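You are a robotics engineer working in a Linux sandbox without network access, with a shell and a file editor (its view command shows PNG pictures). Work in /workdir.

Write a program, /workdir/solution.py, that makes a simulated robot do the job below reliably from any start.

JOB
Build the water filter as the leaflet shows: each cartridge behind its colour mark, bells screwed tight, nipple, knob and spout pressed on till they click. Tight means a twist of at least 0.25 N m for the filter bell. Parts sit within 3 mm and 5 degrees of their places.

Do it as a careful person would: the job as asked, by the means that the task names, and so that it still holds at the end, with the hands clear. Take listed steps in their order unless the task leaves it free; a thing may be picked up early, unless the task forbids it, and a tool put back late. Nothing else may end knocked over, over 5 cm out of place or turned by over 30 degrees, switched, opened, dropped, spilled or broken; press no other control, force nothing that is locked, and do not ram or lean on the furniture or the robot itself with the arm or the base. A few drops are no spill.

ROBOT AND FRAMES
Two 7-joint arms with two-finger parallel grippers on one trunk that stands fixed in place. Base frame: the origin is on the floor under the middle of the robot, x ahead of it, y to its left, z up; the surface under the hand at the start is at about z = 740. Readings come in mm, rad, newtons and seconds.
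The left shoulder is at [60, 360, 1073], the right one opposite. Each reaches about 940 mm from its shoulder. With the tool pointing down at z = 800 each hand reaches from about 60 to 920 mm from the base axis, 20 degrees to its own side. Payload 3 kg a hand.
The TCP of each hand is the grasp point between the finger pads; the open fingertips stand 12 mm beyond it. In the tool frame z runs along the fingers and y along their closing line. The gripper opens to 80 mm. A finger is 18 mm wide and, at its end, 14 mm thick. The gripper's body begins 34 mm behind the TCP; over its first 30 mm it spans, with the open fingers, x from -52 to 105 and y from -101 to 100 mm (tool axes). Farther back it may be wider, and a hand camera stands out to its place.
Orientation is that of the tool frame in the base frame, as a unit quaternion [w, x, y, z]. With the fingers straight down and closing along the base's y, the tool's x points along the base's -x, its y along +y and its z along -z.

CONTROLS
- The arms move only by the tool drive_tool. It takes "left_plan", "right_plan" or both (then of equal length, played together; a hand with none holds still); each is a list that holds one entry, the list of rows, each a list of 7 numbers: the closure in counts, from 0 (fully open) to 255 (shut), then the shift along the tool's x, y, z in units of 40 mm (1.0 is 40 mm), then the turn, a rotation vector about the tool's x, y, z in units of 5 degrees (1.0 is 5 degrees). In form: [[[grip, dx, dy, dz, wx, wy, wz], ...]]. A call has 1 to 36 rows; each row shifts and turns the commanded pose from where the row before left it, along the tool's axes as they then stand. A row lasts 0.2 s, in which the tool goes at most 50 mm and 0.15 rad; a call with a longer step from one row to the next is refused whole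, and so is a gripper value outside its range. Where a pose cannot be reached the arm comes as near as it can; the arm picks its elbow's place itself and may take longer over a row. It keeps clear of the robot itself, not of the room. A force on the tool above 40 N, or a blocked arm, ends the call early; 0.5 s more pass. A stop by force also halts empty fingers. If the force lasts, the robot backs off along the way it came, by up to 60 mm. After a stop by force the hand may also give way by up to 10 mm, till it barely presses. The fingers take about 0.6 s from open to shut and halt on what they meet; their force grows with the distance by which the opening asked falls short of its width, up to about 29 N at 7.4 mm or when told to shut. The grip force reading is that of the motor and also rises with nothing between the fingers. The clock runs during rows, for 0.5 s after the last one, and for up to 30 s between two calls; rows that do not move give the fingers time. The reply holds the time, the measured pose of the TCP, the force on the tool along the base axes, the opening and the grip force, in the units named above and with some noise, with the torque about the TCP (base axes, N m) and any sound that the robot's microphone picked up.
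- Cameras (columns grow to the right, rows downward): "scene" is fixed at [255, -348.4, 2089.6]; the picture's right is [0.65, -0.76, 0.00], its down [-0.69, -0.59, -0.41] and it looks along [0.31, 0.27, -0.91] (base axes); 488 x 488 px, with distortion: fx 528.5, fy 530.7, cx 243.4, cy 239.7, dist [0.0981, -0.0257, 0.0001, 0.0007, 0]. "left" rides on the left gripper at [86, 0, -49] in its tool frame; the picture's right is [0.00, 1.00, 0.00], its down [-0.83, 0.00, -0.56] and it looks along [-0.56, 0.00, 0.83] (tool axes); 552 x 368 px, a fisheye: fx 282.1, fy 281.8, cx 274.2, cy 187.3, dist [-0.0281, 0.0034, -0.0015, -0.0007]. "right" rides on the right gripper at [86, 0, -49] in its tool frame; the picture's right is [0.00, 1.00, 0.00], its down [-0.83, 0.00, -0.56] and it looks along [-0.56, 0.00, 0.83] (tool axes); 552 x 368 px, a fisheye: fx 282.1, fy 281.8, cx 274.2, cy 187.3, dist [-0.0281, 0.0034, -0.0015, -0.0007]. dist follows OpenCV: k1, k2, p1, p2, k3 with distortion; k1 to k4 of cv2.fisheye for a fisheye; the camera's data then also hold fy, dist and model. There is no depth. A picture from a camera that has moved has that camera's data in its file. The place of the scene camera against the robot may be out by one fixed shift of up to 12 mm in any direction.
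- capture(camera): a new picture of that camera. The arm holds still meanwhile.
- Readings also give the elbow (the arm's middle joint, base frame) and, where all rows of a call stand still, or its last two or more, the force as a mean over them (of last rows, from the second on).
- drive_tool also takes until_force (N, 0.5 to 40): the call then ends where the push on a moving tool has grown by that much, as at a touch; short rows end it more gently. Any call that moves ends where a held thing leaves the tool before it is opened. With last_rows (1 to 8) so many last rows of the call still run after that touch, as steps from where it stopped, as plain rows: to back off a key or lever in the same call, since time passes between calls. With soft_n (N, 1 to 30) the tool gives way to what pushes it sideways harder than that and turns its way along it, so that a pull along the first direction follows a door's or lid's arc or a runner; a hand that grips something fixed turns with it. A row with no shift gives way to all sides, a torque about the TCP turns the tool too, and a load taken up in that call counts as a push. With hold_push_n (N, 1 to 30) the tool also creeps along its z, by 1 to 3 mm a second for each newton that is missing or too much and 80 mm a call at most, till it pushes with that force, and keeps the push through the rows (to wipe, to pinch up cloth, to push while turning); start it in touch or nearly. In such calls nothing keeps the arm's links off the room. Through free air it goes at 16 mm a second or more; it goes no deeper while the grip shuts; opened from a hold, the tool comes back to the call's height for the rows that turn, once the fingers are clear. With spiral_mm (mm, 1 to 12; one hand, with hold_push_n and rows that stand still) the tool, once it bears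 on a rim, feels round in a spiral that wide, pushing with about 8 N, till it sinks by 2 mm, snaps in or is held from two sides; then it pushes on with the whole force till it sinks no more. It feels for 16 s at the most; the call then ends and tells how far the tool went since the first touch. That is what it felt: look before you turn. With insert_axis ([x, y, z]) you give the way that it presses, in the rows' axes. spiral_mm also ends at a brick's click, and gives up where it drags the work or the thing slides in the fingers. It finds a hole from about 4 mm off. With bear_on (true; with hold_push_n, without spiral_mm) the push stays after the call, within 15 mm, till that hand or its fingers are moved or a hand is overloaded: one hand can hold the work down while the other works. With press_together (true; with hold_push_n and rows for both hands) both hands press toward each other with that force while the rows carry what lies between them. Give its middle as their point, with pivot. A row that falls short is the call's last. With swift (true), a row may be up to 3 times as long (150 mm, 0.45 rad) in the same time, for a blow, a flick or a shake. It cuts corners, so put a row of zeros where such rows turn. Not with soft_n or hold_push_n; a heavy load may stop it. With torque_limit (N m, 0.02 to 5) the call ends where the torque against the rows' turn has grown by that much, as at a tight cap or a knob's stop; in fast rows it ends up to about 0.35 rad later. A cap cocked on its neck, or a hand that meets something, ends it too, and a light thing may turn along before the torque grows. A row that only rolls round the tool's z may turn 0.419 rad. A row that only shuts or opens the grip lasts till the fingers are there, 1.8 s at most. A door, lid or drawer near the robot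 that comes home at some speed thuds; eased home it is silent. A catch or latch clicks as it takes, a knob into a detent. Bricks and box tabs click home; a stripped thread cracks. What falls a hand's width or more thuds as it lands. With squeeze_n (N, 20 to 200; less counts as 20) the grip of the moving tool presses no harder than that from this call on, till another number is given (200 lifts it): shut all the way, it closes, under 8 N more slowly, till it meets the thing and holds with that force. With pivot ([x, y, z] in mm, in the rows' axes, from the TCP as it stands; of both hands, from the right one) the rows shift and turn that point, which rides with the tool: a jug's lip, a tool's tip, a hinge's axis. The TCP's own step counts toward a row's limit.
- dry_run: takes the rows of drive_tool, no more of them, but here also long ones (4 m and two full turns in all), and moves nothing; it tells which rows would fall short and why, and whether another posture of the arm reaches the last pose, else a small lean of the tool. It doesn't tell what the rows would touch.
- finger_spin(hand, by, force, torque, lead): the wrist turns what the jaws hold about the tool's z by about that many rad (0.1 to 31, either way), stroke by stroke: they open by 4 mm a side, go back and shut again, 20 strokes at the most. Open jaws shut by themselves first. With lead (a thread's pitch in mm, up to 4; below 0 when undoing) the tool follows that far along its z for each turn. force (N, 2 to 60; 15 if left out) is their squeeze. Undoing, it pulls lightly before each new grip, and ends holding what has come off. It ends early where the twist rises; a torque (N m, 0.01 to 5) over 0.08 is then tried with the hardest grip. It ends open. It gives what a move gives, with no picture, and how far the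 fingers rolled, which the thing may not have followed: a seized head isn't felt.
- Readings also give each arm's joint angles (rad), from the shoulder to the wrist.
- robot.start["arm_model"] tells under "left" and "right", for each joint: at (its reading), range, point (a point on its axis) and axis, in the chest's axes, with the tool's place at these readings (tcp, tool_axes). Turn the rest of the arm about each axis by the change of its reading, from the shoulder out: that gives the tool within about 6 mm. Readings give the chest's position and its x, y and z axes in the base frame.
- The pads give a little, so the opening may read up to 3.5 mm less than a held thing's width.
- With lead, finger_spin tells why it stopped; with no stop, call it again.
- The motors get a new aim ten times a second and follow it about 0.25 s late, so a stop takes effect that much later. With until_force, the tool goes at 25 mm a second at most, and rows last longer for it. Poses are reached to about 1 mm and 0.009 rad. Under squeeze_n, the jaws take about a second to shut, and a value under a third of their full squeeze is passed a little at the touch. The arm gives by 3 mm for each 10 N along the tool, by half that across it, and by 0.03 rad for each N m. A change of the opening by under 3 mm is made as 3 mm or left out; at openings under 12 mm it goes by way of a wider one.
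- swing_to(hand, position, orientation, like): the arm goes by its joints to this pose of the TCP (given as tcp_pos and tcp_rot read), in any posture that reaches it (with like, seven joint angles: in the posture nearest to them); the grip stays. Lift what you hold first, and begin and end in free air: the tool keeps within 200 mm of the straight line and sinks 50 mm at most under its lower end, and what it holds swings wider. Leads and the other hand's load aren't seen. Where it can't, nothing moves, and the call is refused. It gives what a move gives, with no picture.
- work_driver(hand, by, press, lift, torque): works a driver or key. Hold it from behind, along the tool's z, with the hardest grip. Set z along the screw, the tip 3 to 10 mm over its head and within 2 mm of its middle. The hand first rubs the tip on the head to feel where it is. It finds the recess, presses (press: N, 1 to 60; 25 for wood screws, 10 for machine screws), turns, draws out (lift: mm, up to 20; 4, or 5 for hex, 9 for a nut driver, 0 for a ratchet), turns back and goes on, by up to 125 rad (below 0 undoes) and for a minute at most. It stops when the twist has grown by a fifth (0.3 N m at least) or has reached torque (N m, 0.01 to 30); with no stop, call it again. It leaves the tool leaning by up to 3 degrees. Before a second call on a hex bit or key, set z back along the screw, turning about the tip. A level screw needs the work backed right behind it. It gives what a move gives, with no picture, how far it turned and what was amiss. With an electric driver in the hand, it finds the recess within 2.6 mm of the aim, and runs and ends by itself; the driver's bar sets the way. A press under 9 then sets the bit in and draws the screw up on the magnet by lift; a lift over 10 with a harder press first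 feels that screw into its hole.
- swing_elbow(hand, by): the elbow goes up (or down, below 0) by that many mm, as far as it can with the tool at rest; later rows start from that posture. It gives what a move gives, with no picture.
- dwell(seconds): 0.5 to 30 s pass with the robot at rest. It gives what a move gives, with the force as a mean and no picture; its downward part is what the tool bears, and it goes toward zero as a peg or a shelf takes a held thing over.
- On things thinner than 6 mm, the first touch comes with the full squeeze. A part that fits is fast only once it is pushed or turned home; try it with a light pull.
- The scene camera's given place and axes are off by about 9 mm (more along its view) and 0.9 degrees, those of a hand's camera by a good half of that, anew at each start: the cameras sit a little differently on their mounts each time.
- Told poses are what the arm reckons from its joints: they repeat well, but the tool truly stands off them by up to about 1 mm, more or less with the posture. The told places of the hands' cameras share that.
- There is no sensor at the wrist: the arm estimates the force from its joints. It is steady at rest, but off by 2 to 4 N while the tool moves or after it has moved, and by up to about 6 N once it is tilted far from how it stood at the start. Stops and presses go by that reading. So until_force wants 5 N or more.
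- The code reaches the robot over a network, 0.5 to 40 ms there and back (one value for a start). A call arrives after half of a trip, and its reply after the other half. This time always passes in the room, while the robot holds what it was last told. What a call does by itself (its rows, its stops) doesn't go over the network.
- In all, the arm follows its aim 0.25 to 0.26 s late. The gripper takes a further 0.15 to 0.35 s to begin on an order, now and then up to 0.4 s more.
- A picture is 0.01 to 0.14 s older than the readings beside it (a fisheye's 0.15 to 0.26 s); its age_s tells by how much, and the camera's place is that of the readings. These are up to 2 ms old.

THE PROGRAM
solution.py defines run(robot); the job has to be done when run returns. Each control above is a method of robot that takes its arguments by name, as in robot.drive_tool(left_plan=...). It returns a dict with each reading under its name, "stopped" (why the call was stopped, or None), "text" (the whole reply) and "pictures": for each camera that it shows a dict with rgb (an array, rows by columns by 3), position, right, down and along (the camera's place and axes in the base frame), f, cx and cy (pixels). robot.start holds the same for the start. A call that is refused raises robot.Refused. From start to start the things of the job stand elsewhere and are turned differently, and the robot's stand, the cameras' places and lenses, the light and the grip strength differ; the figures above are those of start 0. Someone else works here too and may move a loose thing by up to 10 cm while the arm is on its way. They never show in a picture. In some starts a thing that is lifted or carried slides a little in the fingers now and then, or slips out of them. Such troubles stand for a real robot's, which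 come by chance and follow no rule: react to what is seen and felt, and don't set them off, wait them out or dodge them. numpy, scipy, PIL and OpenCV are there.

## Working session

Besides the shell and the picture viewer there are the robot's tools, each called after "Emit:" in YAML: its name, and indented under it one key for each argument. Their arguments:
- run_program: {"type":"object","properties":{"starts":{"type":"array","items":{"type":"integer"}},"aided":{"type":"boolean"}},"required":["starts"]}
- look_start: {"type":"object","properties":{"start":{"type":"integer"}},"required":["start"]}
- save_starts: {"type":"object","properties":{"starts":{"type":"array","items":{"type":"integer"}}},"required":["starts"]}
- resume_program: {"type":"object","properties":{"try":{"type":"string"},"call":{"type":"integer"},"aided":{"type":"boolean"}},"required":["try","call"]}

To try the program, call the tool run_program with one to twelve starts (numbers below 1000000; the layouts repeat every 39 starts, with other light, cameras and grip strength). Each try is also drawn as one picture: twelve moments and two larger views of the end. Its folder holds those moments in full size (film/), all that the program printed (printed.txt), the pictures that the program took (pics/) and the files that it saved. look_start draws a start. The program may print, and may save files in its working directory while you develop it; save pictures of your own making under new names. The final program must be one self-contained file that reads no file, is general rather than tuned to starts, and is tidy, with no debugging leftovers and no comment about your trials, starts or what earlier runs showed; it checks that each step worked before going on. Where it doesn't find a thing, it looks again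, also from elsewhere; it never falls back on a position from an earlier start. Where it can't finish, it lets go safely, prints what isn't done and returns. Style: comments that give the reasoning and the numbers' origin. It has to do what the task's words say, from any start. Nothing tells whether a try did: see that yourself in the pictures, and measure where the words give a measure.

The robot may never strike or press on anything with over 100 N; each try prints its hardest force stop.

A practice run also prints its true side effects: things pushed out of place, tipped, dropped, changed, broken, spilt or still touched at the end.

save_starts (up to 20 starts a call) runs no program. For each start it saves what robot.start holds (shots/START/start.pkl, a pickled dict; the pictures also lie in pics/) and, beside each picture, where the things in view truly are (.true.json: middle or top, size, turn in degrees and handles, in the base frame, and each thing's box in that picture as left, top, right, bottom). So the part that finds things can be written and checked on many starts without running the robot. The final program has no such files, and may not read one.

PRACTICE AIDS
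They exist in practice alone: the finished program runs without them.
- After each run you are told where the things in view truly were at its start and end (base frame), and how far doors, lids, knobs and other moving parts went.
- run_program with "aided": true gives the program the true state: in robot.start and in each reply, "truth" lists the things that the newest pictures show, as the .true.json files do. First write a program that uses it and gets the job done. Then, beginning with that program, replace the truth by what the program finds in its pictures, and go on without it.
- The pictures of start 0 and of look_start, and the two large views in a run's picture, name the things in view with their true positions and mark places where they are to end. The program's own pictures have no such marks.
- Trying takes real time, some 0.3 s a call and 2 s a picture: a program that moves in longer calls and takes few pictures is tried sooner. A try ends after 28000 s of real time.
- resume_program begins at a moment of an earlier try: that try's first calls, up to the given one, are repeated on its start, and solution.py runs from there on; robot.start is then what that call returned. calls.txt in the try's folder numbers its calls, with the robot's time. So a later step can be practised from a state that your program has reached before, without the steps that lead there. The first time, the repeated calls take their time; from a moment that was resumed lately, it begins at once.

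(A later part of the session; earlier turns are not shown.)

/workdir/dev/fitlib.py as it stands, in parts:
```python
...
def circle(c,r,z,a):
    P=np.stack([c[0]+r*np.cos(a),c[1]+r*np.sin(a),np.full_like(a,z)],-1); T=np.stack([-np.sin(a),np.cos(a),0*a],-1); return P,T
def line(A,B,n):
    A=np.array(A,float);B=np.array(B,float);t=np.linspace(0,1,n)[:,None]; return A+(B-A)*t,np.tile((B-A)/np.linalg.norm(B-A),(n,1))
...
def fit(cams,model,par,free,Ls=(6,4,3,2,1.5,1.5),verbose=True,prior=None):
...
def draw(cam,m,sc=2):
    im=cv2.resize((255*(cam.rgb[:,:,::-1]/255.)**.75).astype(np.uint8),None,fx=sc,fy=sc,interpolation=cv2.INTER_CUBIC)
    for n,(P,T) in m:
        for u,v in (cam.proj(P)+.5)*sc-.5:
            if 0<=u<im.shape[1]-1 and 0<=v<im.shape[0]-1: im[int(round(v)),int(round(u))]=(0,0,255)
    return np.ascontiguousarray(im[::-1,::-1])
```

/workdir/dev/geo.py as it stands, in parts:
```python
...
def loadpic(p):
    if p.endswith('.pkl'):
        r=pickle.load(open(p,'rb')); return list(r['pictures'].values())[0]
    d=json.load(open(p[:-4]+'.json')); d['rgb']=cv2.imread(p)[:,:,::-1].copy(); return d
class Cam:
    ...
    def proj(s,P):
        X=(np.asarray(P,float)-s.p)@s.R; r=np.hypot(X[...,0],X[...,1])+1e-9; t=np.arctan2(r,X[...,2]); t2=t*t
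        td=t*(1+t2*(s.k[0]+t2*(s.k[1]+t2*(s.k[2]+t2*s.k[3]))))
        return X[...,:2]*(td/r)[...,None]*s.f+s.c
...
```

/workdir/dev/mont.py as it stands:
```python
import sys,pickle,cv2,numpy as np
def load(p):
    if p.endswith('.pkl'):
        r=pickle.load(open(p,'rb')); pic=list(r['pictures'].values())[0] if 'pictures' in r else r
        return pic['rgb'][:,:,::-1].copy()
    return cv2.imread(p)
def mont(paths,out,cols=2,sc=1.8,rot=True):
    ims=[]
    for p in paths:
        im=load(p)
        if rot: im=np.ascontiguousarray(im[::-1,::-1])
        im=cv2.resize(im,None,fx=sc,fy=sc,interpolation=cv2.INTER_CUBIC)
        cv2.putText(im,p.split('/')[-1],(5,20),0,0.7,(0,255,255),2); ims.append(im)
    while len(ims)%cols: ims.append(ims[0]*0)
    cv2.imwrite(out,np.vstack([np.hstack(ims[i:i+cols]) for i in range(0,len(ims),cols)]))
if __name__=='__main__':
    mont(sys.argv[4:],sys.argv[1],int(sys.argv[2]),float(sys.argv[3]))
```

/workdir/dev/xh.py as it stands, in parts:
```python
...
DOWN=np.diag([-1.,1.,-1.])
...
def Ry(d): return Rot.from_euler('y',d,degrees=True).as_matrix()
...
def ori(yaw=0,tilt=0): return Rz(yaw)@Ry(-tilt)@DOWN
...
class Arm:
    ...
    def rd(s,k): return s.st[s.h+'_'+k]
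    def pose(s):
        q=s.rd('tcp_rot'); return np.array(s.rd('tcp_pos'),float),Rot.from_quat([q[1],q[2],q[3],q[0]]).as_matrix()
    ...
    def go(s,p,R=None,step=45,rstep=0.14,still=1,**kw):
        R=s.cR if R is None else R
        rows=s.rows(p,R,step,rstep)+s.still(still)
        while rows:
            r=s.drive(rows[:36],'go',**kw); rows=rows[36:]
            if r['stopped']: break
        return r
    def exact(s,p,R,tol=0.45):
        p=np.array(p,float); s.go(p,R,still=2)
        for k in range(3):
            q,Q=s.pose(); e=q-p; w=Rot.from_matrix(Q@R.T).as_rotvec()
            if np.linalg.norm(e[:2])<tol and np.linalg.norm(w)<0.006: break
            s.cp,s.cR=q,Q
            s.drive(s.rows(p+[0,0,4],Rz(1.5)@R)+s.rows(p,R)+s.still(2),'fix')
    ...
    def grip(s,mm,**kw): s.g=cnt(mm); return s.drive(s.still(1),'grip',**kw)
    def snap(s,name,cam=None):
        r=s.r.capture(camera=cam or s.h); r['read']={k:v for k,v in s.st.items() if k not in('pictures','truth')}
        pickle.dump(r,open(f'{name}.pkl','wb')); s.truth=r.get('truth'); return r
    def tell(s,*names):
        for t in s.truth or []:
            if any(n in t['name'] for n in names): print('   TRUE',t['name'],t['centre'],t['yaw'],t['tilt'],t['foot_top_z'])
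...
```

```bash
cd /workdir; head -28 runs/014_start0/printed.txt | cut -c1-220; python3 dev/mont.py v/a.png 3 0.9 runs/014_start0/{s0,s1,s2,s3,s4,s6,s7,s8,x}.pkl
```

```text
463.7 r go p[ 589.1 -349.9  920. ] e[-0.9  0.1  0. ][ 0.    0.34 -0.23] F[-2.0, 0.3, 1.1] M[-0.03, -0.27, 0.12] o48.3 g0.1 
465.9 r go p[ 588.9 -379.8  919.9] e[-1.1  0.2 -0.1][0.17 0.19 0.03] F[-1.1, 0.8, 0.7] M[-0.07, -0.06, 0.14] o48.3 g0.1 
467.1 r grip p[ 588.9 -379.7  919.9] e[-1.1  0.3 -0.1][0.17 0.19 0.03] F[-1.2, 0.8, 0.7] M[-0.06, -0.07, 0.15] o36.4 g0.1 
469.9 r go p[ 598.7 -359.3  920.1] e[-1.3 -0.3  0.1][ 0.06  0.09 -0.08] F[-1.4, -1.2, 1.1] M[0.14, -0.15, 0.08] o36.4 g0.0 
471.0 r go p[ 599.3 -358.9  880. ] e[-0.7  0.1  0. ][ 0.06  0.09 -0.08] F[-0.2, -0.2, 0.7] M[0.08, -0.05, 0.2] o36.4 g0.0 
472.4 r fix p[ 599.8 -359.1  880.5] e[-0.2 -0.1  0.5][ 0.    0.   -0.08] F[-1.2, 0.3, 0.2] M[0.15, -0.25, 0.14] o36.4 g0.1 
474.2 r go p[ 599.9 -359.3  858.9] e[-0.1 -0.3 -0.1][ 0.    0.   -0.08] F[-2.2, -1.0, 0.7] M[0.12, -0.14, 0.21] o36.4 g0.1 
   TRUE swan spout [601.0, -386.0, 817.0] 2.0 2 [744.0, 890.0]
475.4 r grip p[ 600.4 -359.   859. ] e[0.4 0.  0. ][ 0.22 -0.29 -0.08] F[-0.5, -0.1, 0.6] M[0.23, -0.32, 0.14] o9.9 g29.2 
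   TRUE swan spout [602.0, -386.0, 817.0] 2.0 2 [744.0, 890.0]
   TRUE baking tray [669.0, -332.0, 749.0] -88.0 0 [740.0, 758.0]
477.0 r go p[ 599.9 -359.   880.5] e[-0.1  0.   0.5][ 0.    0.   -0.08] F[-1.5, -0.5, -0.9] M[0.05, -0.03, 0.09] o9.7 g29.3 
   TRUE swan spout [601.0, -387.0, 839.0] 4.0 3 [766.0, 912.0]
   TRUE baking tray [668.0, -332.0, 749.0] -88.0 0 [740.0, 758.0]
478.4 r go p[ 599.8 -358.8  930.3] e[-0.2  0.2  0.3][ 0.    0.   -0.08] F[-0.7, -0.6, -0.4] M[0.12, -0.04, 0.12] o9.7 g29.3 
481.8 r go p[ 624.3 -139.4  930.2] e[ 0.62 -0.09  0.2 ][-0.13  0.09 -0.1 ] F[-0.7, -0.2, -0.4] M[-0.02, -0.04, 0.13] o9.5 g28.9 
   TRUE swan spout [596.0, -138.0, 889.0] -89.0 3 [816.0, 961.0]
483.0 r go p[ 624.1 -139.2  907.9] e[ 0.42  0.11 -0.1 ][-0.15  0.21 -0.22] F[-1.1, -0.2, -0.3] M[0.1, -0.1, 0.11] o9.5 g28.5 
   TRUE swan spout [596.0, -138.0, 866.0] -89.0 3 [794.0, 939.0]
485.1 r go p[ 624.7 -139.2  900.8] e[ 1.02  0.11 15.8 ][-0.15  0.21 -0.22] F[-0.6, -0.6, -0.1] M[0.22, -0.02, 0.22] o9.5 g28.5 ["stopped in row 8 (right hand): the force on the tool changed by as much as was asked; the c
   TRUE swan spout [596.0, -138.0, 859.0] -89.0 3 [787.0, 932.0]
486.5 r go p[ 624.9 -139.2  900.8] e[0.2 0.  2. ][0. 0. 0.] F[-1.5, -1.0, 3.9] M[0.18, 0.06, 0.22] o9.5 g29.0 
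487.9 r go p[ 624.8 -139.5  900.8] e[ 0.1 -0.3  4. ][ 0.15 -0.21 -0.  ] F[-1.3, -1.2, 7.2] M[0.23, 0.01, 0.23] o9.5 g28.4 
489.2 r go p[ 625.4 -139.6  900.6] e[ 0.7 -0.4  5.8][ 0.17 -0.32  0.  ] F[-1.8, -1.3, 11.3] M[0.23, 0.01, 0.22] o9.5 g29.4 
490.5 r go p[ 625.9 -139.1  900.7] e[1.2 0.1 7.9][ 0.17 -0.32  0.  ] F[-2.1, -1.6, 15.1] M[0.21, 0.01, 0.22] o9.5 g28.8 
491.9 r go p[ 625.7 -138.9  900.6] e[1.  0.3 9.8][ 0.21 -0.55 -0.11] F[-1.8, -1.8, 18.5] M[0.22, -0.04, 0.2] o9.5 g29.1 
493.2 r go p[ 626.5 -138.6  900.5] e[ 1.8  0.6 11.7][ 0.19 -0.43 -0.11] F[-2.2, -1.6, 22.5] M[0.2, 0.07, 0.19] o9.5 g29.0 
494.6 r go p[ 626.5 -138.   899.9] e[ 1.8  1.2 13.1][ 0.34 -0.64 -0.11] F[-1.8, -1.2, 24.7] M[0.27, 0.03, 0.13] o9.5 g29.0 
```

View /workdir/v/a.png

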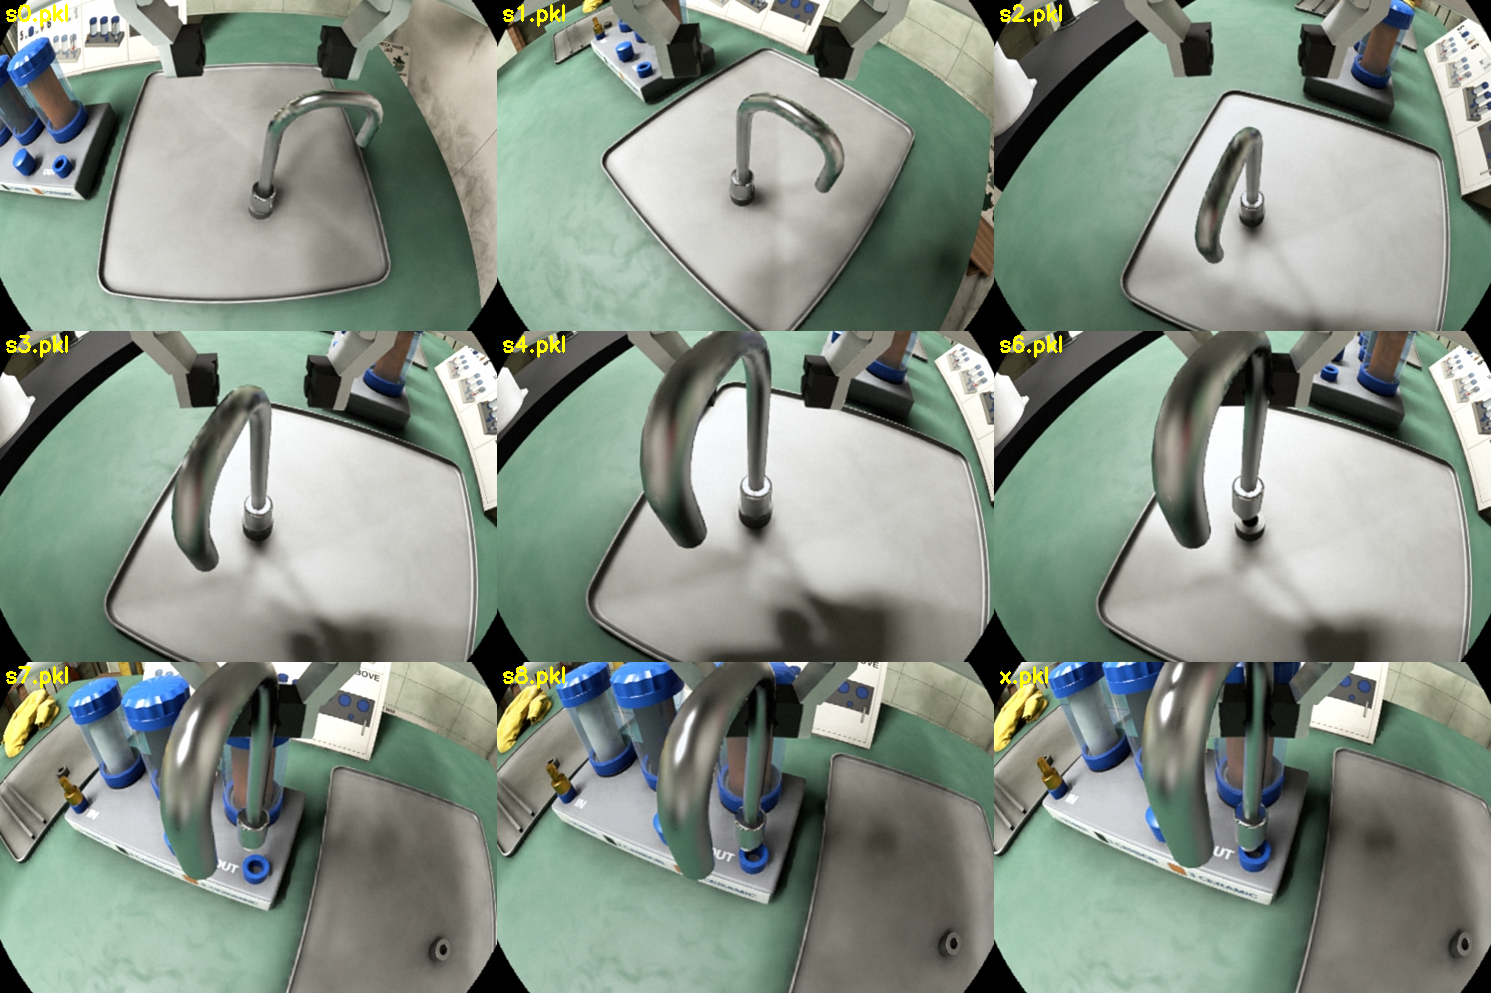

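```bash
cd /workdir; sed -n '318,328p' runs/014_start0/calls.txt; cat dev/xh.py > solution.py; cat >> solution.py <<'EOF'
def run(robot):
    st=dict(robot.dwell(seconds=.5)); L=Arm(robot,'left',st); R=Arm(robot,'right',st); R.g=255.
    def W(x,y):
        a=np.radians(-90.67); return np.array([666.1,-26.7])+np.array([[np.cos(a),-np.sin(a)],[np.sin(a),np.cos(a)]])@[x,y]
    def press(A,n=7):
        for i in range(n):
            r=A.go(A.cp-[0,0,2.0],still=3)
            if A.rd('mean force')[2]>35: break
    O=Ry(3)@ori(112-92.67-1.7,0)
    c=W(113.1,-41.1)+[0,-0.5]
    R.exact([*c,908],O); R.snap('s8');R.tell('spout')
    R.go([*c,885],O,step=2,until_force=8); R.snap('s9');R.tell('spout')
    press(R,22); R.snap('x');R.tell('spout')
    R.go(R.pose()[0],O,still=2)
    R.grip(36); R.go([*c,960],O,still=2); R.snap('s10');R.tell('spout','base')
    R.go([560,-250,1000],DOWN)
EOF
```

```text
318 478.4 s drive_tool
319 481.8 s drive_tool
320 481.8 s capture
321 483.0 s drive_tool
322 483.0 s capture
323 485.1 s drive_tool
324 485.2 s capture
325 486.5 s drive_tool
326 487.9 s drive_tool
327 489.2 s drive_tool
328 490.5 s drive_tool
```

Emit:
resume_program:
  try: "runs/014_start0"
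  call: 322
  aided: true

```text
start 0: the program ran to its end; ended at 517 s after 29 calls; force stops 0; side effects: none; picture: runs/015_start0/film.png
truly, at the start (base frame, mm): filter base middle [667.0, -27.0, 769.0], turned -89.0 degrees; seal ring middle [598.0, 386.0, 754.0], turned -96.0 degrees; sediment cartridge middle [776.0, 279.0, 792.0], turned -96.0 degrees; seal ring middle [589.0, 299.0, 754.0], turned -96.0 degrees; carbon cartridge middle [766.0, 191.0, 792.0], turned -96.0 degrees; seal ring middle [579.0, 211.0, 754.0], turned -96.0 degrees; ceramic cartridge middle [785.0, 366.0, 792.0], turned -96.0 degrees; filter bell middle [750.0, -240.0, 804.0], turned -88.0 degrees; filter bell middle [754.0, -328.0, 804.0], turned -88.0 degrees; filter bell middle [757.0, -416.0, 804.0], turned -88.0 degrees; hose nipple middle [679.0, 219.0, 770.0], turned -96.0 degrees; swan spout middle [601.0, -386.0, 817.0], turned 2.0 degrees; tap knob middle [576.0, -265.0, 755.0], turned -88.0 degrees; aluminium tray middle [686.0, 288.0, 749.0], turned -96.0 degrees; baking tray middle [669.0, -332.0, 749.0], turned -88.0 degrees
truly, at the end (base frame, mm): filter base middle [668.0, -27.0, 769.0], turned -91.0 degrees; seal ring middle [691.0, -113.0, 776.0], turned -91.0 degrees; sediment cartridge middle [692.0, 58.0, 822.0], turned -98.0 degrees; seal ring middle [692.0, -28.0, 776.0], turned -91.0 degrees; carbon cartridge middle [691.0, -27.0, 822.0], turned -97.0 degrees; seal ring middle [693.0, 58.0, 776.0], turned -93.0 degrees; ceramic cartridge middle [691.0, -113.0, 822.0], turned -106.0 degrees; filter bell middle [693.0, 59.0, 838.0], turned -98.0 degrees; filter bell middle [692.0, -27.0, 838.0], turned -99.0 degrees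; filter bell middle [691.0, -113.0, 838.0], turned -98.0 degrees; hose nipple middle [626.0, 85.0, 800.0], turned -95.0 degrees; swan spout middle [604.0, -260.0, 752.0], turned -158.0 degrees; tap knob middle [624.0, -70.0, 791.0], turned -82.0 degrees; aluminium tray middle [687.0, 288.0, 749.0], turned -96.0 degrees; baking tray middle [668.0, -332.0, 749.0], turned -88.0 degrees; yellow t-shirt middle [810.0, 583.0, 766.0], its own corners (two of the hem, then the upper outer ends) [[775.0, 600.0, 742.0], [761.0, 581.0, 742.0], [809.0, 496.0, 741.0], [723.0, 680.0, 741.0]], the middle of its top edge [820.0, 636.0, 741.0], 24% lying open
.4] e[0.3 0.  2. ][0. 0. 0.] F[-1.8, -0.8, 4.3] M[0.15, 0.0, 0.21] o9.5 g29.4 
494.0 r go p[ 624.6 -139.5  900.4] e[ 0.3 -0.4  4. ][ 0.02 -0.11 -0.  ] F[-1.6, -0.8, 7.7] M[0.22, 0.06, 0.16] o9.5 g29.2 
495.4 r go p[ 625.1 -138.6  900.5] e[0.8 0.5 6.1][ 0.04 -0.23 -0.  ] F[-1.4, -1.7, 11.3] M[0.19, 0.02, 0.08] o9.5 g29.1 
496.7 r go p[ 625.9 -139.   900.3] e[1.6 0.1 7.9][ 0.16 -0.32 -0.12] F[-0.9, -1.3, 15.4] M[0.17, 0.12, 0.0] o9.5 g28.2 
498.0 r go p[ 626.1 -139.   900.3] e[1.8 0.1 9.9][ 0.18 -0.43 -0.01] F[-1.2, -1.5, 18.7] M[0.19, 0.14, 0.0] o9.5 g28.7 
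499.4 r go p[ 626.8 -138.7  900.4] e[ 2.5  0.4 12. ][ 0.18 -0.43 -0.01] F[-1.3, -1.6, 21.9] M[0.19, 0.11, 0.05] o9.5 g29.3 
500.7 r go p[ 626.9 -137.8  900.1] e[ 2.6  1.3 13.7][ 0.25 -0.89 -0.01] F[-0.6, -1.9, 24.4] M[0.23, -0.03, 0.02] o9.5 g28.7 
502.1 r go p[ 627.8 -137.6  899.4] e[ 3.5  1.5 15. ][ 0.39 -0.98 -0.01] F[-1.0, -1.3, 25.5] M[0.25, -0.07, 0.0] o9.5 g29.2 
503.4 r go p[ 627.8 -137.2  898.7] e[ 3.5  1.9 16.3][ 0.39 -0.98 -0.01] F[-1.0, -1.0, 27.4] M[0.3, -0.14, -0.03] o9.5 g29.2 
504.8 r go p[ 628.  -137.7  898.3] e[ 3.7  1.4 17.9][ 0.63 -1.06 -0.02] F[-0.9, -0.9, 30.8] M[0.37, 0.08, 0.01] o9.5 g28.9 
506.1 r go p[ 627.2 -137.1  892.8] e[ 2.9  2.  14.4][ 0.58 -0.72 -0.02] F[-1.1, -0.1, 25.2] M[0.39, 0.1, 0.26] o9.5 g29.6 
507.4 r go p[ 627.4 -136.9  892.6] e[ 3.1  2.2 16.2][ 0.59 -0.83 -0.02] F[-0.9, -0.3, 27.8] M[0.36, 0.1, 0.25] o9.4 g29.2 
508.8 r go p[ 627.1 -136.7  890.4] e[ 2.8  2.4 16. ][ 0.58 -0.72 -0.02] F[-1.8, -0.1, 28.4] M[0.41, 0.02, 0.27] o9.4 g29.5 
510.1 r go p[ 627.2 -136.6  890.4] e[ 2.9  2.5 18. ][ 0.58 -0.72 -0.02] F[-2.4, -0.9, 32.5] M[0.35, 0.09, 0.26] o9.4 g28.5 
511.5 r go p[ 627.2 -136.7  890.3] e[ 2.9  2.4 19.9][ 0.58 -0.72 -0.02] F[-2.4, -0.9, 35.9] M[0.33, 0.14, 0.21] o9.4 g29.2 
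   TRUE swan spout [596.0, -142.0, 861.0] -77.0 4 [787.0, 935.0]
512.6 r go p[ 626.4 -136.9  890.3] e[-0.8 -0.2  0. ][-0.19 -0.25  0.09] F[-1.3, -0.6, 0.2] M[0.19, -0.09, 0.13] o9.4 g28.2 
513.8 r grip p[ 626.4 -136.8  890.2] e[-0.8 -0.1 -0.1][-0.19 -0.25  0.09] F[-1.3, -0.6, -0.3] M[0.19, -0.08, 0.13] o36.4 g0.0 
515.1 r go p[ 622.9 -139.5  960. ] e[-0.78  0.31  0.  ][-0.19 -0.25  0.09] F[-1.5, 0.0, 0.3] M[0.09, -0.12, 0.01] o36.4 g0.1 
   TRUE filter base [668.0, -27.0, 769.0] -91.0 0 [740.0, 798.0]
   TRUE swan spout [604.0, -260.0, 752.0] -158.0 93 [739.0, 766.0]
516.5 r go p[ 558.6 -249.4 1000.1] e[-1.4  0.6  0.1][-0.11 -0.34 -0.11] F[-1.5, 0.2, 0.9] M[0.14, -0.23, 0.03] o36.4 g0.1
```

```bash
cd /workdir; cat runs/015_start0/printed.txt | cut -c1-200
```

```text
485.2 r go p[ 623.7 -139.8  908. ] e[0.02 0.01 0.  ][ 0.05 -0.33  0.2 ] F[-1.0, -0.7, -0.3] M[0.18, -0.12, 0.15] o9.5 g28.6 
486.5 r fix p[ 623.4 -139.8  907.9] e[-0.28  0.01 -0.1 ][ 0.2   0.16 -0.26] F[-0.7, -0.3, 0.1] M[0.02, -0.02, 0.0] o9.5 g29.1 
487.9 r fix p[ 624.  -140.4  908.4] e[ 0.32 -0.59  0.4 ][-0.08 -0.23  0.09] F[-0.6, -0.5, -0.7] M[0.04, 0.01, 0.15] o9.5 g28.9 
489.2 r fix p[ 623.8 -139.4  907.9] e[ 0.12  0.41 -0.1 ][0.04 0.48 0.09] F[-1.4, -0.7, -0.2] M[0.16, -0.06, 0.12] o9.5 g28.9 
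   TRUE swan spout [593.0, -137.0, 868.0] -90.0 4 [794.0, 942.0]
491.3 r go p[ 624.3 -139.1  900.4] e[ 0.62  0.71 15.4 ][0.04 0.48 0.09] F[-1.2, -0.4, 0.5] M[0.18, -0.08, 0.21] o9.5 g29.0 ["stopped in row 7 (right hand): the force on the tool changed by as much as 
   TRUE swan spout [593.0, -137.0, 861.0] -90.0 4 [787.0, 935.0]
492.7 r go p[ 624.6 -139.1  900.4] e[0.3 0.  2. ][0. 0. 0.] F[-1.8, -0.8, 4.3] M[0.15, 0.0, 0.21] o9.5 g29.4 
494.0 r go p[ 624.6 -139.5  900.4] e[ 0.3 -0.4  4. ][ 0.02 -0.11 -0.  ] F[-1.6, -0.8, 7.7] M[0.22, 0.06, 0.16] o9.5 g29.2 
495.4 r go p[ 625.1 -138.6  900.5] e[0.8 0.5 6.1][ 0.04 -0.23 -0.  ] F[-1.4, -1.7, 11.3] M[0.19, 0.02, 0.08] o9.5 g29.1 
496.7 r go p[ 625.9 -139.   900.3] e[1.6 0.1 7.9][ 0.16 -0.32 -0.12] F[-0.9, -1.3, 15.4] M[0.17, 0.12, 0.0] o9.5 g28.2 
498.0 r go p[ 626.1 -139.   900.3] e[1.8 0.1 9.9][ 0.18 -0.43 -0.01] F[-1.2, -1.5, 18.7] M[0.19, 0.14, 0.0] o9.5 g28.7 
499.4 r go p[ 626.8 -138.7  900.4] e[ 2.5  0.4 12. ][ 0.18 -0.43 -0.01] F[-1.3, -1.6, 21.9] M[0.19, 0.11, 0.05] o9.5 g29.3 
500.7 r go p[ 626.9 -137.8  900.1] e[ 2.6  1.3 13.7][ 0.25 -0.89 -0.01] F[-0.6, -1.9, 24.4] M[0.23, -0.03, 0.02] o9.5 g28.7 
502.1 r go p[ 627.8 -137.6  899.4] e[ 3.5  1.5 15. ][ 0.39 -0.98 -0.01] F[-1.0, -1.3, 25.5] M[0.25, -0.07, 0.0] o9.5 g29.2 
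503.4 r go p[ 627.8 -137.2  898.7] e[ 3.5  1.9 16.3][ 0.39 -0.98 -0.01] F[-1.0, -1.0, 27.4] M[0.3, -0.14, -0.03] o9.5 g29.2 
504.8 r go p[ 628.  -137.7  898.3] e[ 3.7  1.4 17.9][ 0.63 -1.06 -0.02] F[-0.9, -0.9, 30.8] M[0.37, 0.08, 0.01] o9.5 g28.9 
506.1 r go p[ 627.2 -137.1  892.8] e[ 2.9  2.  14.4][ 0.58 -0.72 -0.02] F[-1.1, -0.1, 25.2] M[0.39, 0.1, 0.26] o9.5 g29.6 
507.4 r go p[ 627.4 -136.9  892.6] e[ 3.1  2.2 16.2][ 0.59 -0.83 -0.02] F[-0.9, -0.3, 27.8] M[0.36, 0.1, 0.25] o9.4 g29.2 
508.8 r go p[ 627.1 -136.7  890.4] e[ 2.8  2.4 16. ][ 0.58 -0.72 -0.02] F[-1.8, -0.1, 28.4] M[0.41, 0.02, 0.27] o9.4 g29.5 
510.1 r go p[ 627.2 -136.6  890.4] e[ 2.9  2.5 18. ][ 0.58 -0.72 -0.02] F[-2.4, -0.9, 32.5] M[0.35, 0.09, 0.26] o9.4 g28.5 
511.5 r go p[ 627.2 -136.7  890.3] e[ 2.9  2.4 19.9][ 0.58 -0.72 -0.02] F[-2.4, -0.9, 35.9] M[0.33, 0.14, 0.21] o9.4 g29.2 
   TRUE swan spout [596.0, -142.0, 861.0] -77.0 4 [787.0, 935.0]
512.6 r go p[ 626.4 -136.9  890.3] e[-0.8 -0.2  0. ][-0.19 -0.25  0.09] F[-1.3, -0.6, 0.2] M[0.19, -0.09, 0.13] o9.4 g28.2 
513.8 r grip p[ 626.4 -136.8  890.2] e[-0.8 -0.1 -0.1][-0.19 -0.25  0.09] F[-1.3, -0.6, -0.3] M[0.19, -0.08, 0.13] o36.4 g0.0 
515.1 r go p[ 622.9 -139.5  960. ] e[-0.78  0.31  0.  ][-0.19 -0.25  0.09] F[-1.5, 0.0, 0.3] M[0.09, -0.12, 0.01] o36.4 g0.1 
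   TRUE filter base [668.0, -27.0, 769.0] -91.0 0 [740.0, 798.0]
   TRUE swan spout [604.0, -260.0, 752.0] -158.0 93 [739.0, 766.0]
516.5 r go p[ 558.6 -249.4 1000.1] e[-1.4  0.6  0.1][-0.11 -0.34 -0.11] F[-1.5, 0.2, 0.9] M[0.14, -0.23, 0.03] o36.4 g0.1 
```

```bash
cd /workdir/dev; cat > fitspout.py <<'EOF'
from fitlib import *
p0=pickle.load(open('p0.pkl','rb')); H={k:v for k,v in p0.items() if k[0] in 'lr' and k[1:].isdigit()}
def tube(cam,C,T,r):
    n=np.cross(T,C-cam.p); n/=np.linalg.norm(n,axis=1,keepdims=True)
    return np.vstack([C+r*n,C-r*n]),np.vstack([T,T])
def model(p,cam):
    R=Rot.from_euler('xy',[p['rx'],p['ry']],degrees=True).as_matrix()@Rot.from_euler('z',p['yaw'],degrees=True).as_matrix(); o=np.array([p['x'],p['y'],p['z']])
    W=lambda P,T:(P@R.T+o,T@R.T)
    m=[]
    m.append(('s',tube(cam,*W(*line([0,0,42],[0,0,p['h']-16],16)),p['r'])))
    a=np.radians(np.linspace(35,175,22)); m.append(('a',tube(cam,*W(np.stack([p['R']*(1-np.cos(a)),0*a,p['h']+p['R']*np.sin(a)],1),np.stack([np.sin(a),0*a,np.cos(a)],1)),p['r'])))
    m.append(('o',tube(cam,*W(*line([2*p['R'],0,p['h']],[2*p['R'],0,p['h']-8],4)),p['r'])))
    m.append(('c',tube(cam,*W(*line([0,0,p['c0']+2],[0,0,p['c1']-2],8)),p['cr'])))
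    c=R.T@(cam.p-o); f=np.arctan2(c[1],c[0])
    m.append(('cb',W(*circle([0,0],p['cr'],p['c0'],f+np.linspace(-1.2,1.2,10)))))
    m.append(('ct',W(*circle([0,0],p['cr'],p['c1'],f+np.pi+np.r_[np.linspace(-1.5,-.7,4),np.linspace(.7,1.5,4)]))))
    m.append(('oe',W(*circle([2*p['R'],0],p['r'],p['h']-p['e'],np.arctan2(c[1],c[0]-2*p['R'])+np.linspace(-1,1,6)))))
    return m
if __name__=='__main__':
    cams=[Cam(loadpic(f'/workdir/runs/014_start0/s{i}.pkl')) for i in range(5)]+[Cam(loadpic(f'/workdir/runs/013_start0/k{i}.pkl')) for i in (0,1)]+[Cam(loadpic(f'/workdir/runs/003_start0/spout{i}.pkl')) for i in (0,1)]
    for c in cams: c.hand='r'
    P=dict(H,x=600,y=-356,z=745,yaw=-88,rx=1.5,ry=0,h=110,R=30,r=5,cr=10,c0=11,c1=37,e=10)
    p=fit(cams,model,P,['x','y','yaw','rx','ry'],Ls=(10,8,6,4))
    p=fit(cams,model,p,['x','y','yaw','rx','ry','h','R','r','cr','c0','c1','e'],Ls=(6,4,3,2,2))
    pickle.dump(p,open('ps.pkl','wb'))
    cv2.imwrite('/workdir/v/a.png',np.hstack([draw(c,model(p,c))[100:600,330:830] for c in (cams[0],cams[1],cams[4])]))
    out=[]
    for f,d in (('014_start0/s6',(0,0,22,0)),('014_start0/s7',(24,217,72,-92)),('014_start0/s8',(24,217,50,-92)),('015_start0/s8',(28,217,50,-92))):
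        c=Cam(loadpic(f'/workdir/runs/{f}.pkl')); c.hand='r'
        q=dict(p); q['x']+=d[0]; q['y']+=d[1]; q['z']+=d[2]; q['yaw']+=d[3]
        if d[3]: q['rx']=0;q['ry']=-1
        q=fit([c],model,q,['x','y','z','yaw','rx','ry'],Ls=(14,10,8,6,4,3,2),prior=dict(z=1)); out.append(draw(c,model(q,c))[0:500,330:705])
    cv2.imwrite('/workdir/v/b.png',np.vstack([cv2.imread('/workdir/v/a.png'),np.hstack(out)]))
EOF
python3 fitspout.py
```

```text
{'x': 597.51, 'y': -353.37, 'yaw': -90.15, 'rx': 3.32, 'ry': 0.39} med 0.899 801
{'x': 597.87, 'y': -353.7, 'yaw': -87.83, 'rx': 2.4, 'ry': -0.25, 'h': 108.26, 'R': 31.8, 'r': 4.92, 'cr': 9.96, 'c0': 14.53, 'c1': 35.39, 'e': 7.03} med 0.431 732
{'x': 593.93, 'y': -357.61, 'z': 765.93, 'yaw': -86.48, 'rx': -0.11, 'ry': 2.32} med 0.202 105
{'x': 623.44, 'y': -134.06, 'z': 819.57, 'yaw': -185.71, 'rx': 2.82, 'ry': -0.98} med 0.237 86
{'x': 621.48, 'y': -134.38, 'z': 799.9, 'yaw': -186.15, 'rx': 2.56, 'ry': 0.51} med 0.3 72
{'x': 617.32, 'y': -133.18, 'z': 793.65, 'yaw': -180.38, 'rx': 2.9, 'ry': 3.87} med 0.501 100
```

View /workdir/v/b.png

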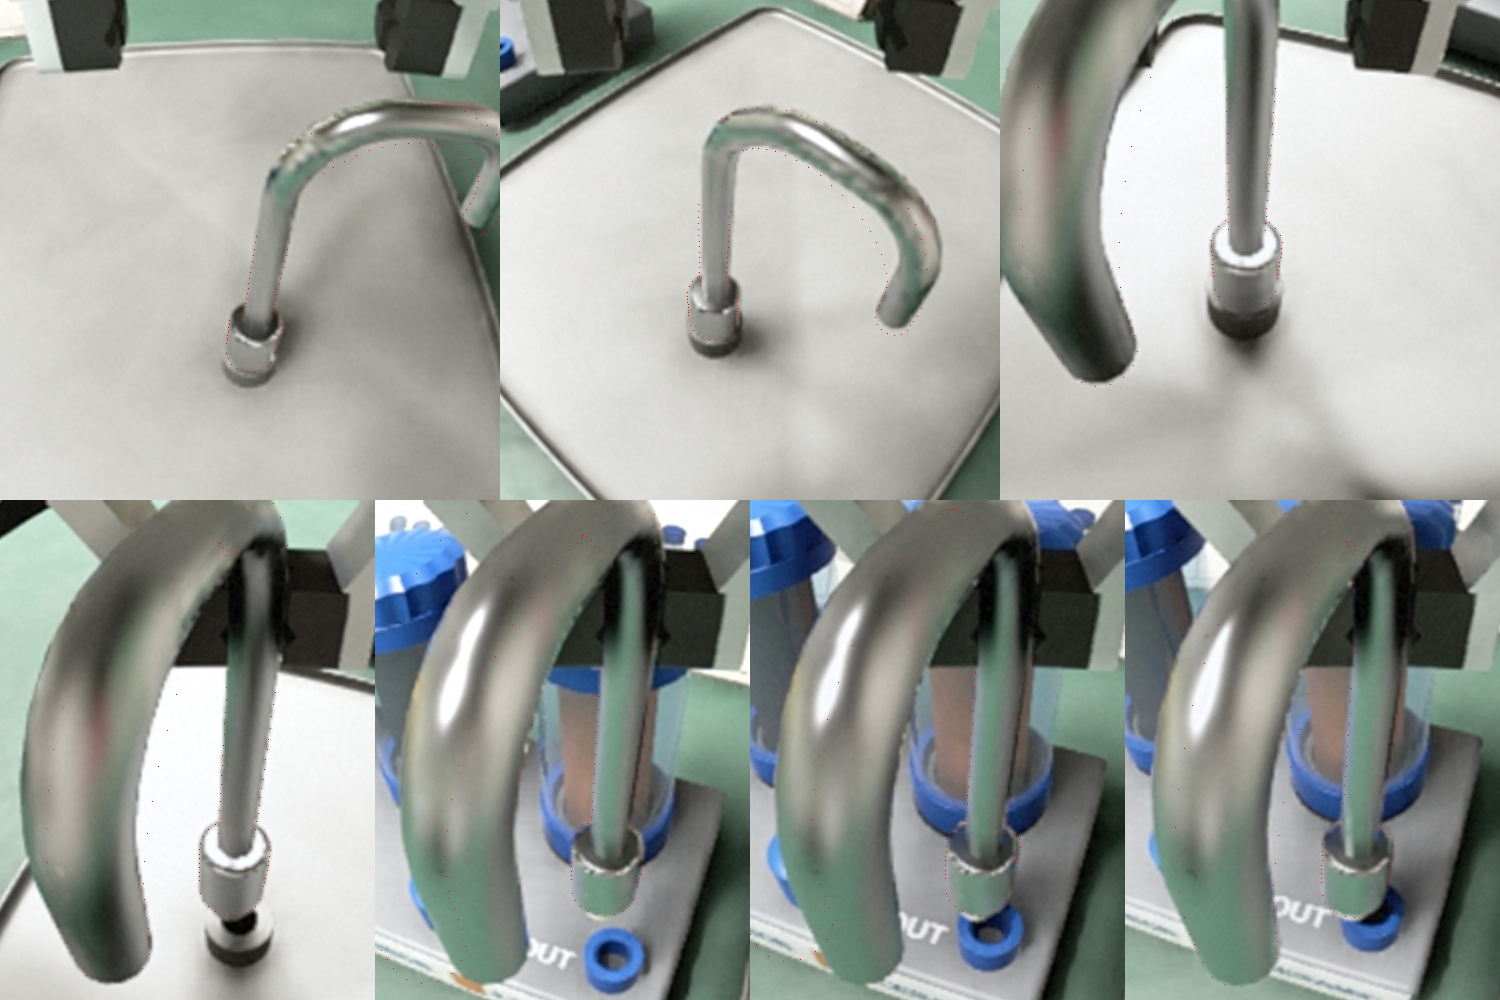

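```bash
cd /workdir/dev; cat > rs.py <<'EOF'
from fitlib import *
p0=pickle.load(open('p0.pkl','rb')); corr=np.array([p0['r%d'%i] for i in range(6)]); print(corr,np.array([p0['l%d'%i] for i in range(6)]))
out=[]
for f in ('014_start0/s0','013_start0/k0','013_start0/k1','003_start0/spout0','003_start0/spout1'):
    c=Cam(loadpic(f'/workdir/runs/{f}.pkl'),corr); print(c.p)
    sc=4; a=np.radians(-88); s,z=np.meshgrid(np.arange(-15,80,1/sc),np.arange(900,738,-1/sc))
    P=np.stack([598.7+s*np.cos(a),-354.5+s*np.sin(a),z],-1); uv=c.proj(P).astype(np.float32)
    im=cv2.remap(c.rgb[:,:,::-1].copy(),uv[...,0],uv[...,1],cv2.INTER_CUBIC)
    for zz in range(740,900,10): im[int((900-zz)*sc),::4]=(0,0,255); cv2.putText(im,str(zz),(0,int((900-zz)*sc)),0,.35,(0,255,255))
    for ss in range(-10,80,10): im[::4,int((ss+15)*sc)]=(0,0,255)
    out.append(im)
cv2.imwrite('/workdir/v/b.png',np.hstack(out[:2]+out[3:]))
EOF
python3 rs.py
```

```text
[ 7.26 -1.52 -0.94  0.21 -0.38  0.25] [ 3.86 -0.49 -2.22  0.37 -0.42 -0.27]
[ 501.74 -342.24  970.04]
[ 477.63 -256.94  878.26]
[ 477.36 -258.15  827.95]
[ 409.79 -319.75  815.09]
[ 510.64 -392.34  999.7 ]
```

View /workdir/v/b.png

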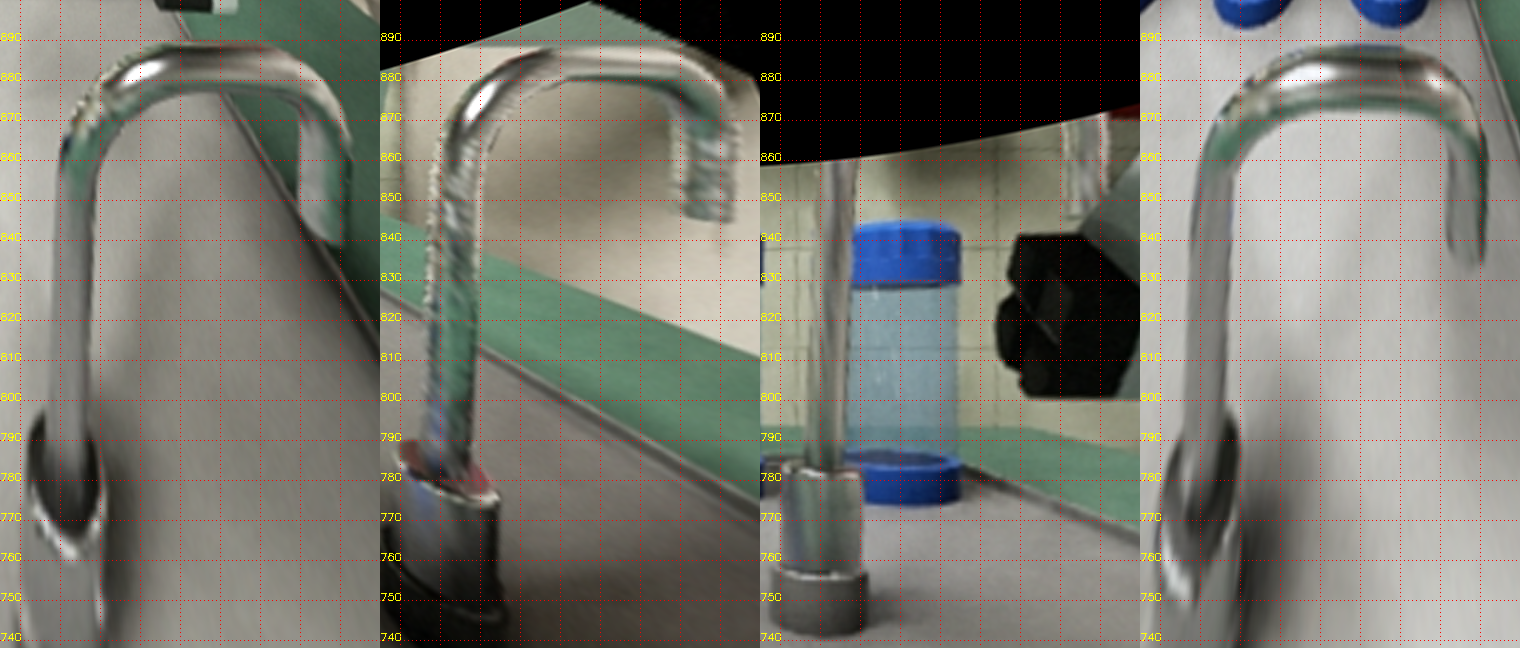

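```bash
cd /workdir; cat > dev/lay.py <<'EOF'
import json,glob,numpy as np,pickle
np.set_printoptions(suppress=True,precision=0,linewidth=200)
def things(s):
    out={}
    for f in glob.glob(f'/workdir/shots/{s}/pics/*.true.json'):
        for t in json.load(open(f))['things']: out[(t['name'],tuple(t['centre']))]=t
    return list(out.values())
if __name__=='__main__':
  for s in range(39):
    T=things(s); g=lambda n:[t for t in T if n in t['name']]
    b=g('filter base')[0]; a=np.radians(b['yaw']); M=np.array([[np.cos(a),-np.sin(a)],[np.sin(a),np.cos(a)]]); W=lambda x,y:np.array(b['centre'][:2])+M@[x,y-2]
    dl=lambda p:np.hypot(p[0]-60,p[1]-360); dr=lambda p:np.hypot(p[0]-60,p[1]+360)
    st=pickle.load(open(f'/workdir/shots/{s}/start.pkl','rb'))
    print(s,b['centre'][:2],b['yaw'],b['foot_top_z'],'L',np.array([dl(W(k*86.4,26)) for k in(-1,0,1)]),'R',np.array([dr(W(k*86.4,26)) for k in(-1,0,1)]),'cartL %.0f bellR %.0f'%(max(dl(t['centre']) for t in g('cartridge')),max([dr(t['centre']) for t in g('bell')]+[0])),'nip %.0f knob %.0f'%(dl(W(-113,-41)),dr(W(43,-41))),st['chest position'])
EOF
python3 dev/lay.py; python3 -c "
import pickle;st=pickle.load(open('shots/0/start.pkl','rb'));print(st['arm_model']['left'])"
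```

```text
0 [667.0, -27.0] -89.0 [740.0, 798.0] L [697. 740. 790.] R [757. 714. 679.] cartL 726 bellR 700 nip 626 knob 635 [-0.0, -0.0, 1072.9]
1 [648.0, -26.0] -96.0 [740.0, 798.0] L [691. 725. 767.] R [748. 696. 651.] cartL 719 bellR 718 nip 619 knob 616 [-0.2, -0.1, 1073.1]
2 [671.0, 21.0] -89.0 [740.0, 798.0] L [682. 720. 765.] R [787. 741. 702.] cartL 734 bellR 710 nip 610 knob 661 [-0.0, 0.1, 1073.1]
3 [660.0, -20.0] -90.0 [740.0, 798.0] L [690. 731. 779.] R [756. 711. 674.] cartL 736 bellR 708 nip 618 knob 631 [0.1, 0.1, 1073.0]
4 [726.0, -24.0] -92.0 [740.0, 798.0] L [755. 790. 833.] R [811. 767. 731.] cartL 786 bellR 766 nip 682 knob 688 [0.2, 0.0, 1073.0]
5 [709.0, 24.0] -92.0 [740.0, 798.0] L [721. 753. 792.] R [823. 774. 733.] cartL 787 bellR 784 nip 649 knob 695 [-0.2, 0.1, 1073.1]
6 [652.0, -25.0] -93.0 [740.0, 798.0] L [689. 727. 773.] R [749. 701. 660.] cartL 711 bellR 717 nip 617 knob 621 [-0.0, 0.1, 1072.9]
7 [710.0, 30.0] -90.0 [740.0, 798.0] L [717. 750. 792.] R [825. 779. 739.] cartL 787 bellR 755 nip 645 knob 699 [0.0, -0.1, 1072.9]
8 [682.0, 72.0] -86.0 [740.0, 798.0] L [670. 707. 751.] R [824. 778. 739.] cartL 791 bellR 782 nip 598 knob 699 [0.1, 0.1, 1073.0]
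9 [710.0, -70.0] -90.0 [740.0, 798.0] L [757. 799. 849.] R [772. 734. 704.] cartL 788 bellR 765 nip 685 knob 655 [0.2, -0.1, 1072.9]
10 [660.0, -128.0] -91.0 [740.0, 798.0] L [744. 792. 847.] R [702. 666. 639.] cartL 735 bellR 714 nip 673 knob 588 [-0.1, 0.0, 1073.1]
11 [645.0, -26.0] -89.0 [740.0, 798.0] L [677. 721. 772.] R [739. 695. 659.] cartL 736 bellR 700 nip 605 knob 615 [-0.0, 0.1, 1073.0]
12 [737.0, -81.0] -89.0 [740.0, 798.0] L [784. 828. 878.] R [789. 755. 729.] cartL 786 bellR 767 nip 712 knob 677 [0.0, 0.0, 1073.1]
13 [761.0, 17.0] -89.0 [740.0, 798.0] L [768. 802. 844.] R [859. 817. 783.] cartL 805 bellR 801 nip 695 knob 738 [0.1, -0.1, 1072.9]
14 [666.0, -32.0] -91.0 [740.0, 798.0] L [702. 742. 790.] R [755. 710. 673.] cartL 736 bellR 714 nip 630 knob 631 [-0.1, 0.2, 1073.0]
15 [640.0, -27.0] -95.0 [740.0, 798.0] L [682. 718. 763.] R [740. 689. 645.] cartL 736 bellR 712 nip 610 knob 609 [0.1, -0.1, 1073.0]
16 [649.0, -24.0] -91.0 [740.0, 798.0] L [683. 724. 772.] R [745. 699. 660.] cartL 727 bellR 697 nip 611 knob 619 [0.2, 0.0, 1073.0]
17 [726.0, 22.0] -94.0 [740.0, 798.0] L [741. 769. 806.] R [838. 788. 744.] cartL 785 bellR 764 nip 669 knob 708 [-0.1, 0.2, 1073.0]
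18 [710.0, 80.0] -90.0 [740.0, 798.0] L [701. 730. 767.] R [855. 805. 761.] cartL 791 bellR 772 nip 630 knob 725 [0.1, -0.2, 1072.9]
19 [716.0, -27.0] -92.0 [740.0, 798.0] L [747. 783. 827.] R [801. 757. 720.] cartL 786 bellR 761 nip 674 knob 677 [0.1, 0.1, 1073.1]
20 [660.0, -20.0] -90.0 [740.0, 798.0] L [690. 731. 779.] R [756. 711. 674.] cartL 736 bellR 703 nip 618 knob 631 [0.1, 0.1, 1072.9]
21 [711.0, 26.0] -87.0 [740.0, 798.0] L [714. 753. 798.] R [821. 778. 743.] cartL 787 bellR 777 nip 642 knob 699 [-0.1, -0.0, 1072.8]
22 [691.0, -131.0] -92.0 [740.0, 798.0] L [773. 819. 871.] R [729. 694. 667.] cartL 789 bellR 780 nip 702 knob 616 [-0.0, -0.1, 1073.1]
23 [662.0, 20.0] -92.0 [740.0, 798.0] L [679. 713. 755.] R [783. 732. 688.] cartL 719 bellR 710 nip 606 knob 652 [0.1, 0.0, 1073.0]
24 [723.0, -76.0] -87.0 [740.0, 798.0] L [766. 813. 866.] R [777. 744. 720.] cartL 771 bellR 762 nip 695 knob 667 [0.0, -0.2, 1073.1]
25 [734.0, -32.0] -90.0 [740.0, 798.0] L [762. 801. 846.] R [812. 771. 739.] cartL 786 bellR 756 nip 690 knob 692 [-0.0, -0.0, 1073.0]
26 [639.0, -29.0] -90.0 [740.0, 798.0] L [675. 718. 768.] R [733. 688. 651.] cartL 736 bellR 705 nip 603 knob 608 [0.0, 0.1, 1072.9]
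27 [722.0, 75.0] -94.0 [740.0, 798.0] L [720. 743. 775.] R [865. 811. 763.] cartL 791 bellR 777 nip 649 knob 732 [0.0, 0.1, 1073.0]
28 [646.0, -25.0] -87.0 [740.0, 798.0] L [675. 721. 774.] R [738. 697. 663.] cartL 709 bellR 712 nip 603 knob 618 [-0.1, 0.1, 1073.0]
29 [714.0, 26.0] -94.0 [740.0, 798.0] L [728. 756. 793.] R [830. 779. 735.] cartL 787 bellR 748 nip 656 knob 700 [-0.1, -0.1, 1073.1]
30 [636.0, -72.0] -89.0 [740.0, 798.0] L [691. 739. 794.] R [706. 666. 635.] cartL 738 bellR 710 nip 620 knob 587 [-0.2, 0.1, 1073.0]
31 [641.0, 70.0] -90.0 [740.0, 798.0] L [638. 671. 713.] R [795. 742. 696.] cartL 707 bellR 721 nip 566 knob 663 [0.0, 0.0, 1073.0]
32 [660.0, -120.0] -90.0 [740.0, 798.0] L [738. 787. 843.] R [704. 669. 643.] cartL 754 bellR 709 nip 667 knob 591 [0.2, 0.1, 1073.0]
33 [648.0, 23.0] -88.0 [740.0, 798.0] L [658. 698. 746.] R [769. 722. 683.] cartL 722 bellR 725 nip 586 knob 643 [-0.1, -0.1, 1073.0]
34 [668.0, -27.0] -88.0 [740.0, 798.0] L [697. 741. 792.] R [756. 715. 682.] cartL 718 bellR 713 nip 625 knob 636 [-0.0, -0.2, 1072.9]
35 [710.0, 30.0] -90.0 [740.0, 798.0] L [717. 750. 792.] R [825. 779. 739.] cartL 770 bellR 763 nip 645 knob 699 [-0.0, -0.2, 1072.8]
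36 [664.0, -25.0] -86.0 [740.0, 798.0] L [689. 736. 789.] R [752. 713. 682.] cartL 736 bellR 719 nip 618 knob 634 [-0.0, 0.1, 1073.0]
37 [695.0, -76.0] -86.0 [740.0, 798.0] L [740. 789. 844.] R [751. 718. 694.] cartL 770 bellR 770 nip 669 knob 641 [-0.2, -0.0, 1073.2]
38 [666.0, -125.0] -94.0 [740.0, 798.0] L [752. 796. 847.] R [712. 672. 641.] cartL 762 bellR 731 nip 680 knob 593 [-0.0, -0.1, 1072.9]
{'at': [0.09582, -0.14032, 0.08622, 2.30069, 0.01466, 0.98088, 0.17349], 'range': [[-2.86234, 2.86234], [-1.72788, 1.72788], [-2.86234, 2.86234], [0.10472, 3.03687], [-2.86234, 2.86234], [-0.57596, 3.12414], [-3.64774, 2.07694]], 'point': [[60.0, 360.0, 0.0], [60.0, 360.0, 0.0], [16.0, 364.2, 312.9], [96.3, 349.4, 324.4], [455.7, 285.3, 179.3], [455.7, 285.3, 179.3], [542.3, 270.1, 72.3]], 'axis': [[0.0, 0.0, -1.0], [0.0956, 0.9954, 0.0], [0.1392, -0.0134, -0.9902], [0.1802, 0.9836, 0.0121], [-0.8185, 0.1432, 0.5564], [0.1723, 0.9851, -0.0001], [0.0, 0.0001, 1.0]], 'slides': [False, False, False, False, False, False, False], 'tcp': [542.3, 270.1, -27.7], 'tool_axes': [[-1.0, -0.0004, 0.0], [-0.0004, 1.0, -0.0001], [0.0, -0.0001, -1.0]]}
```

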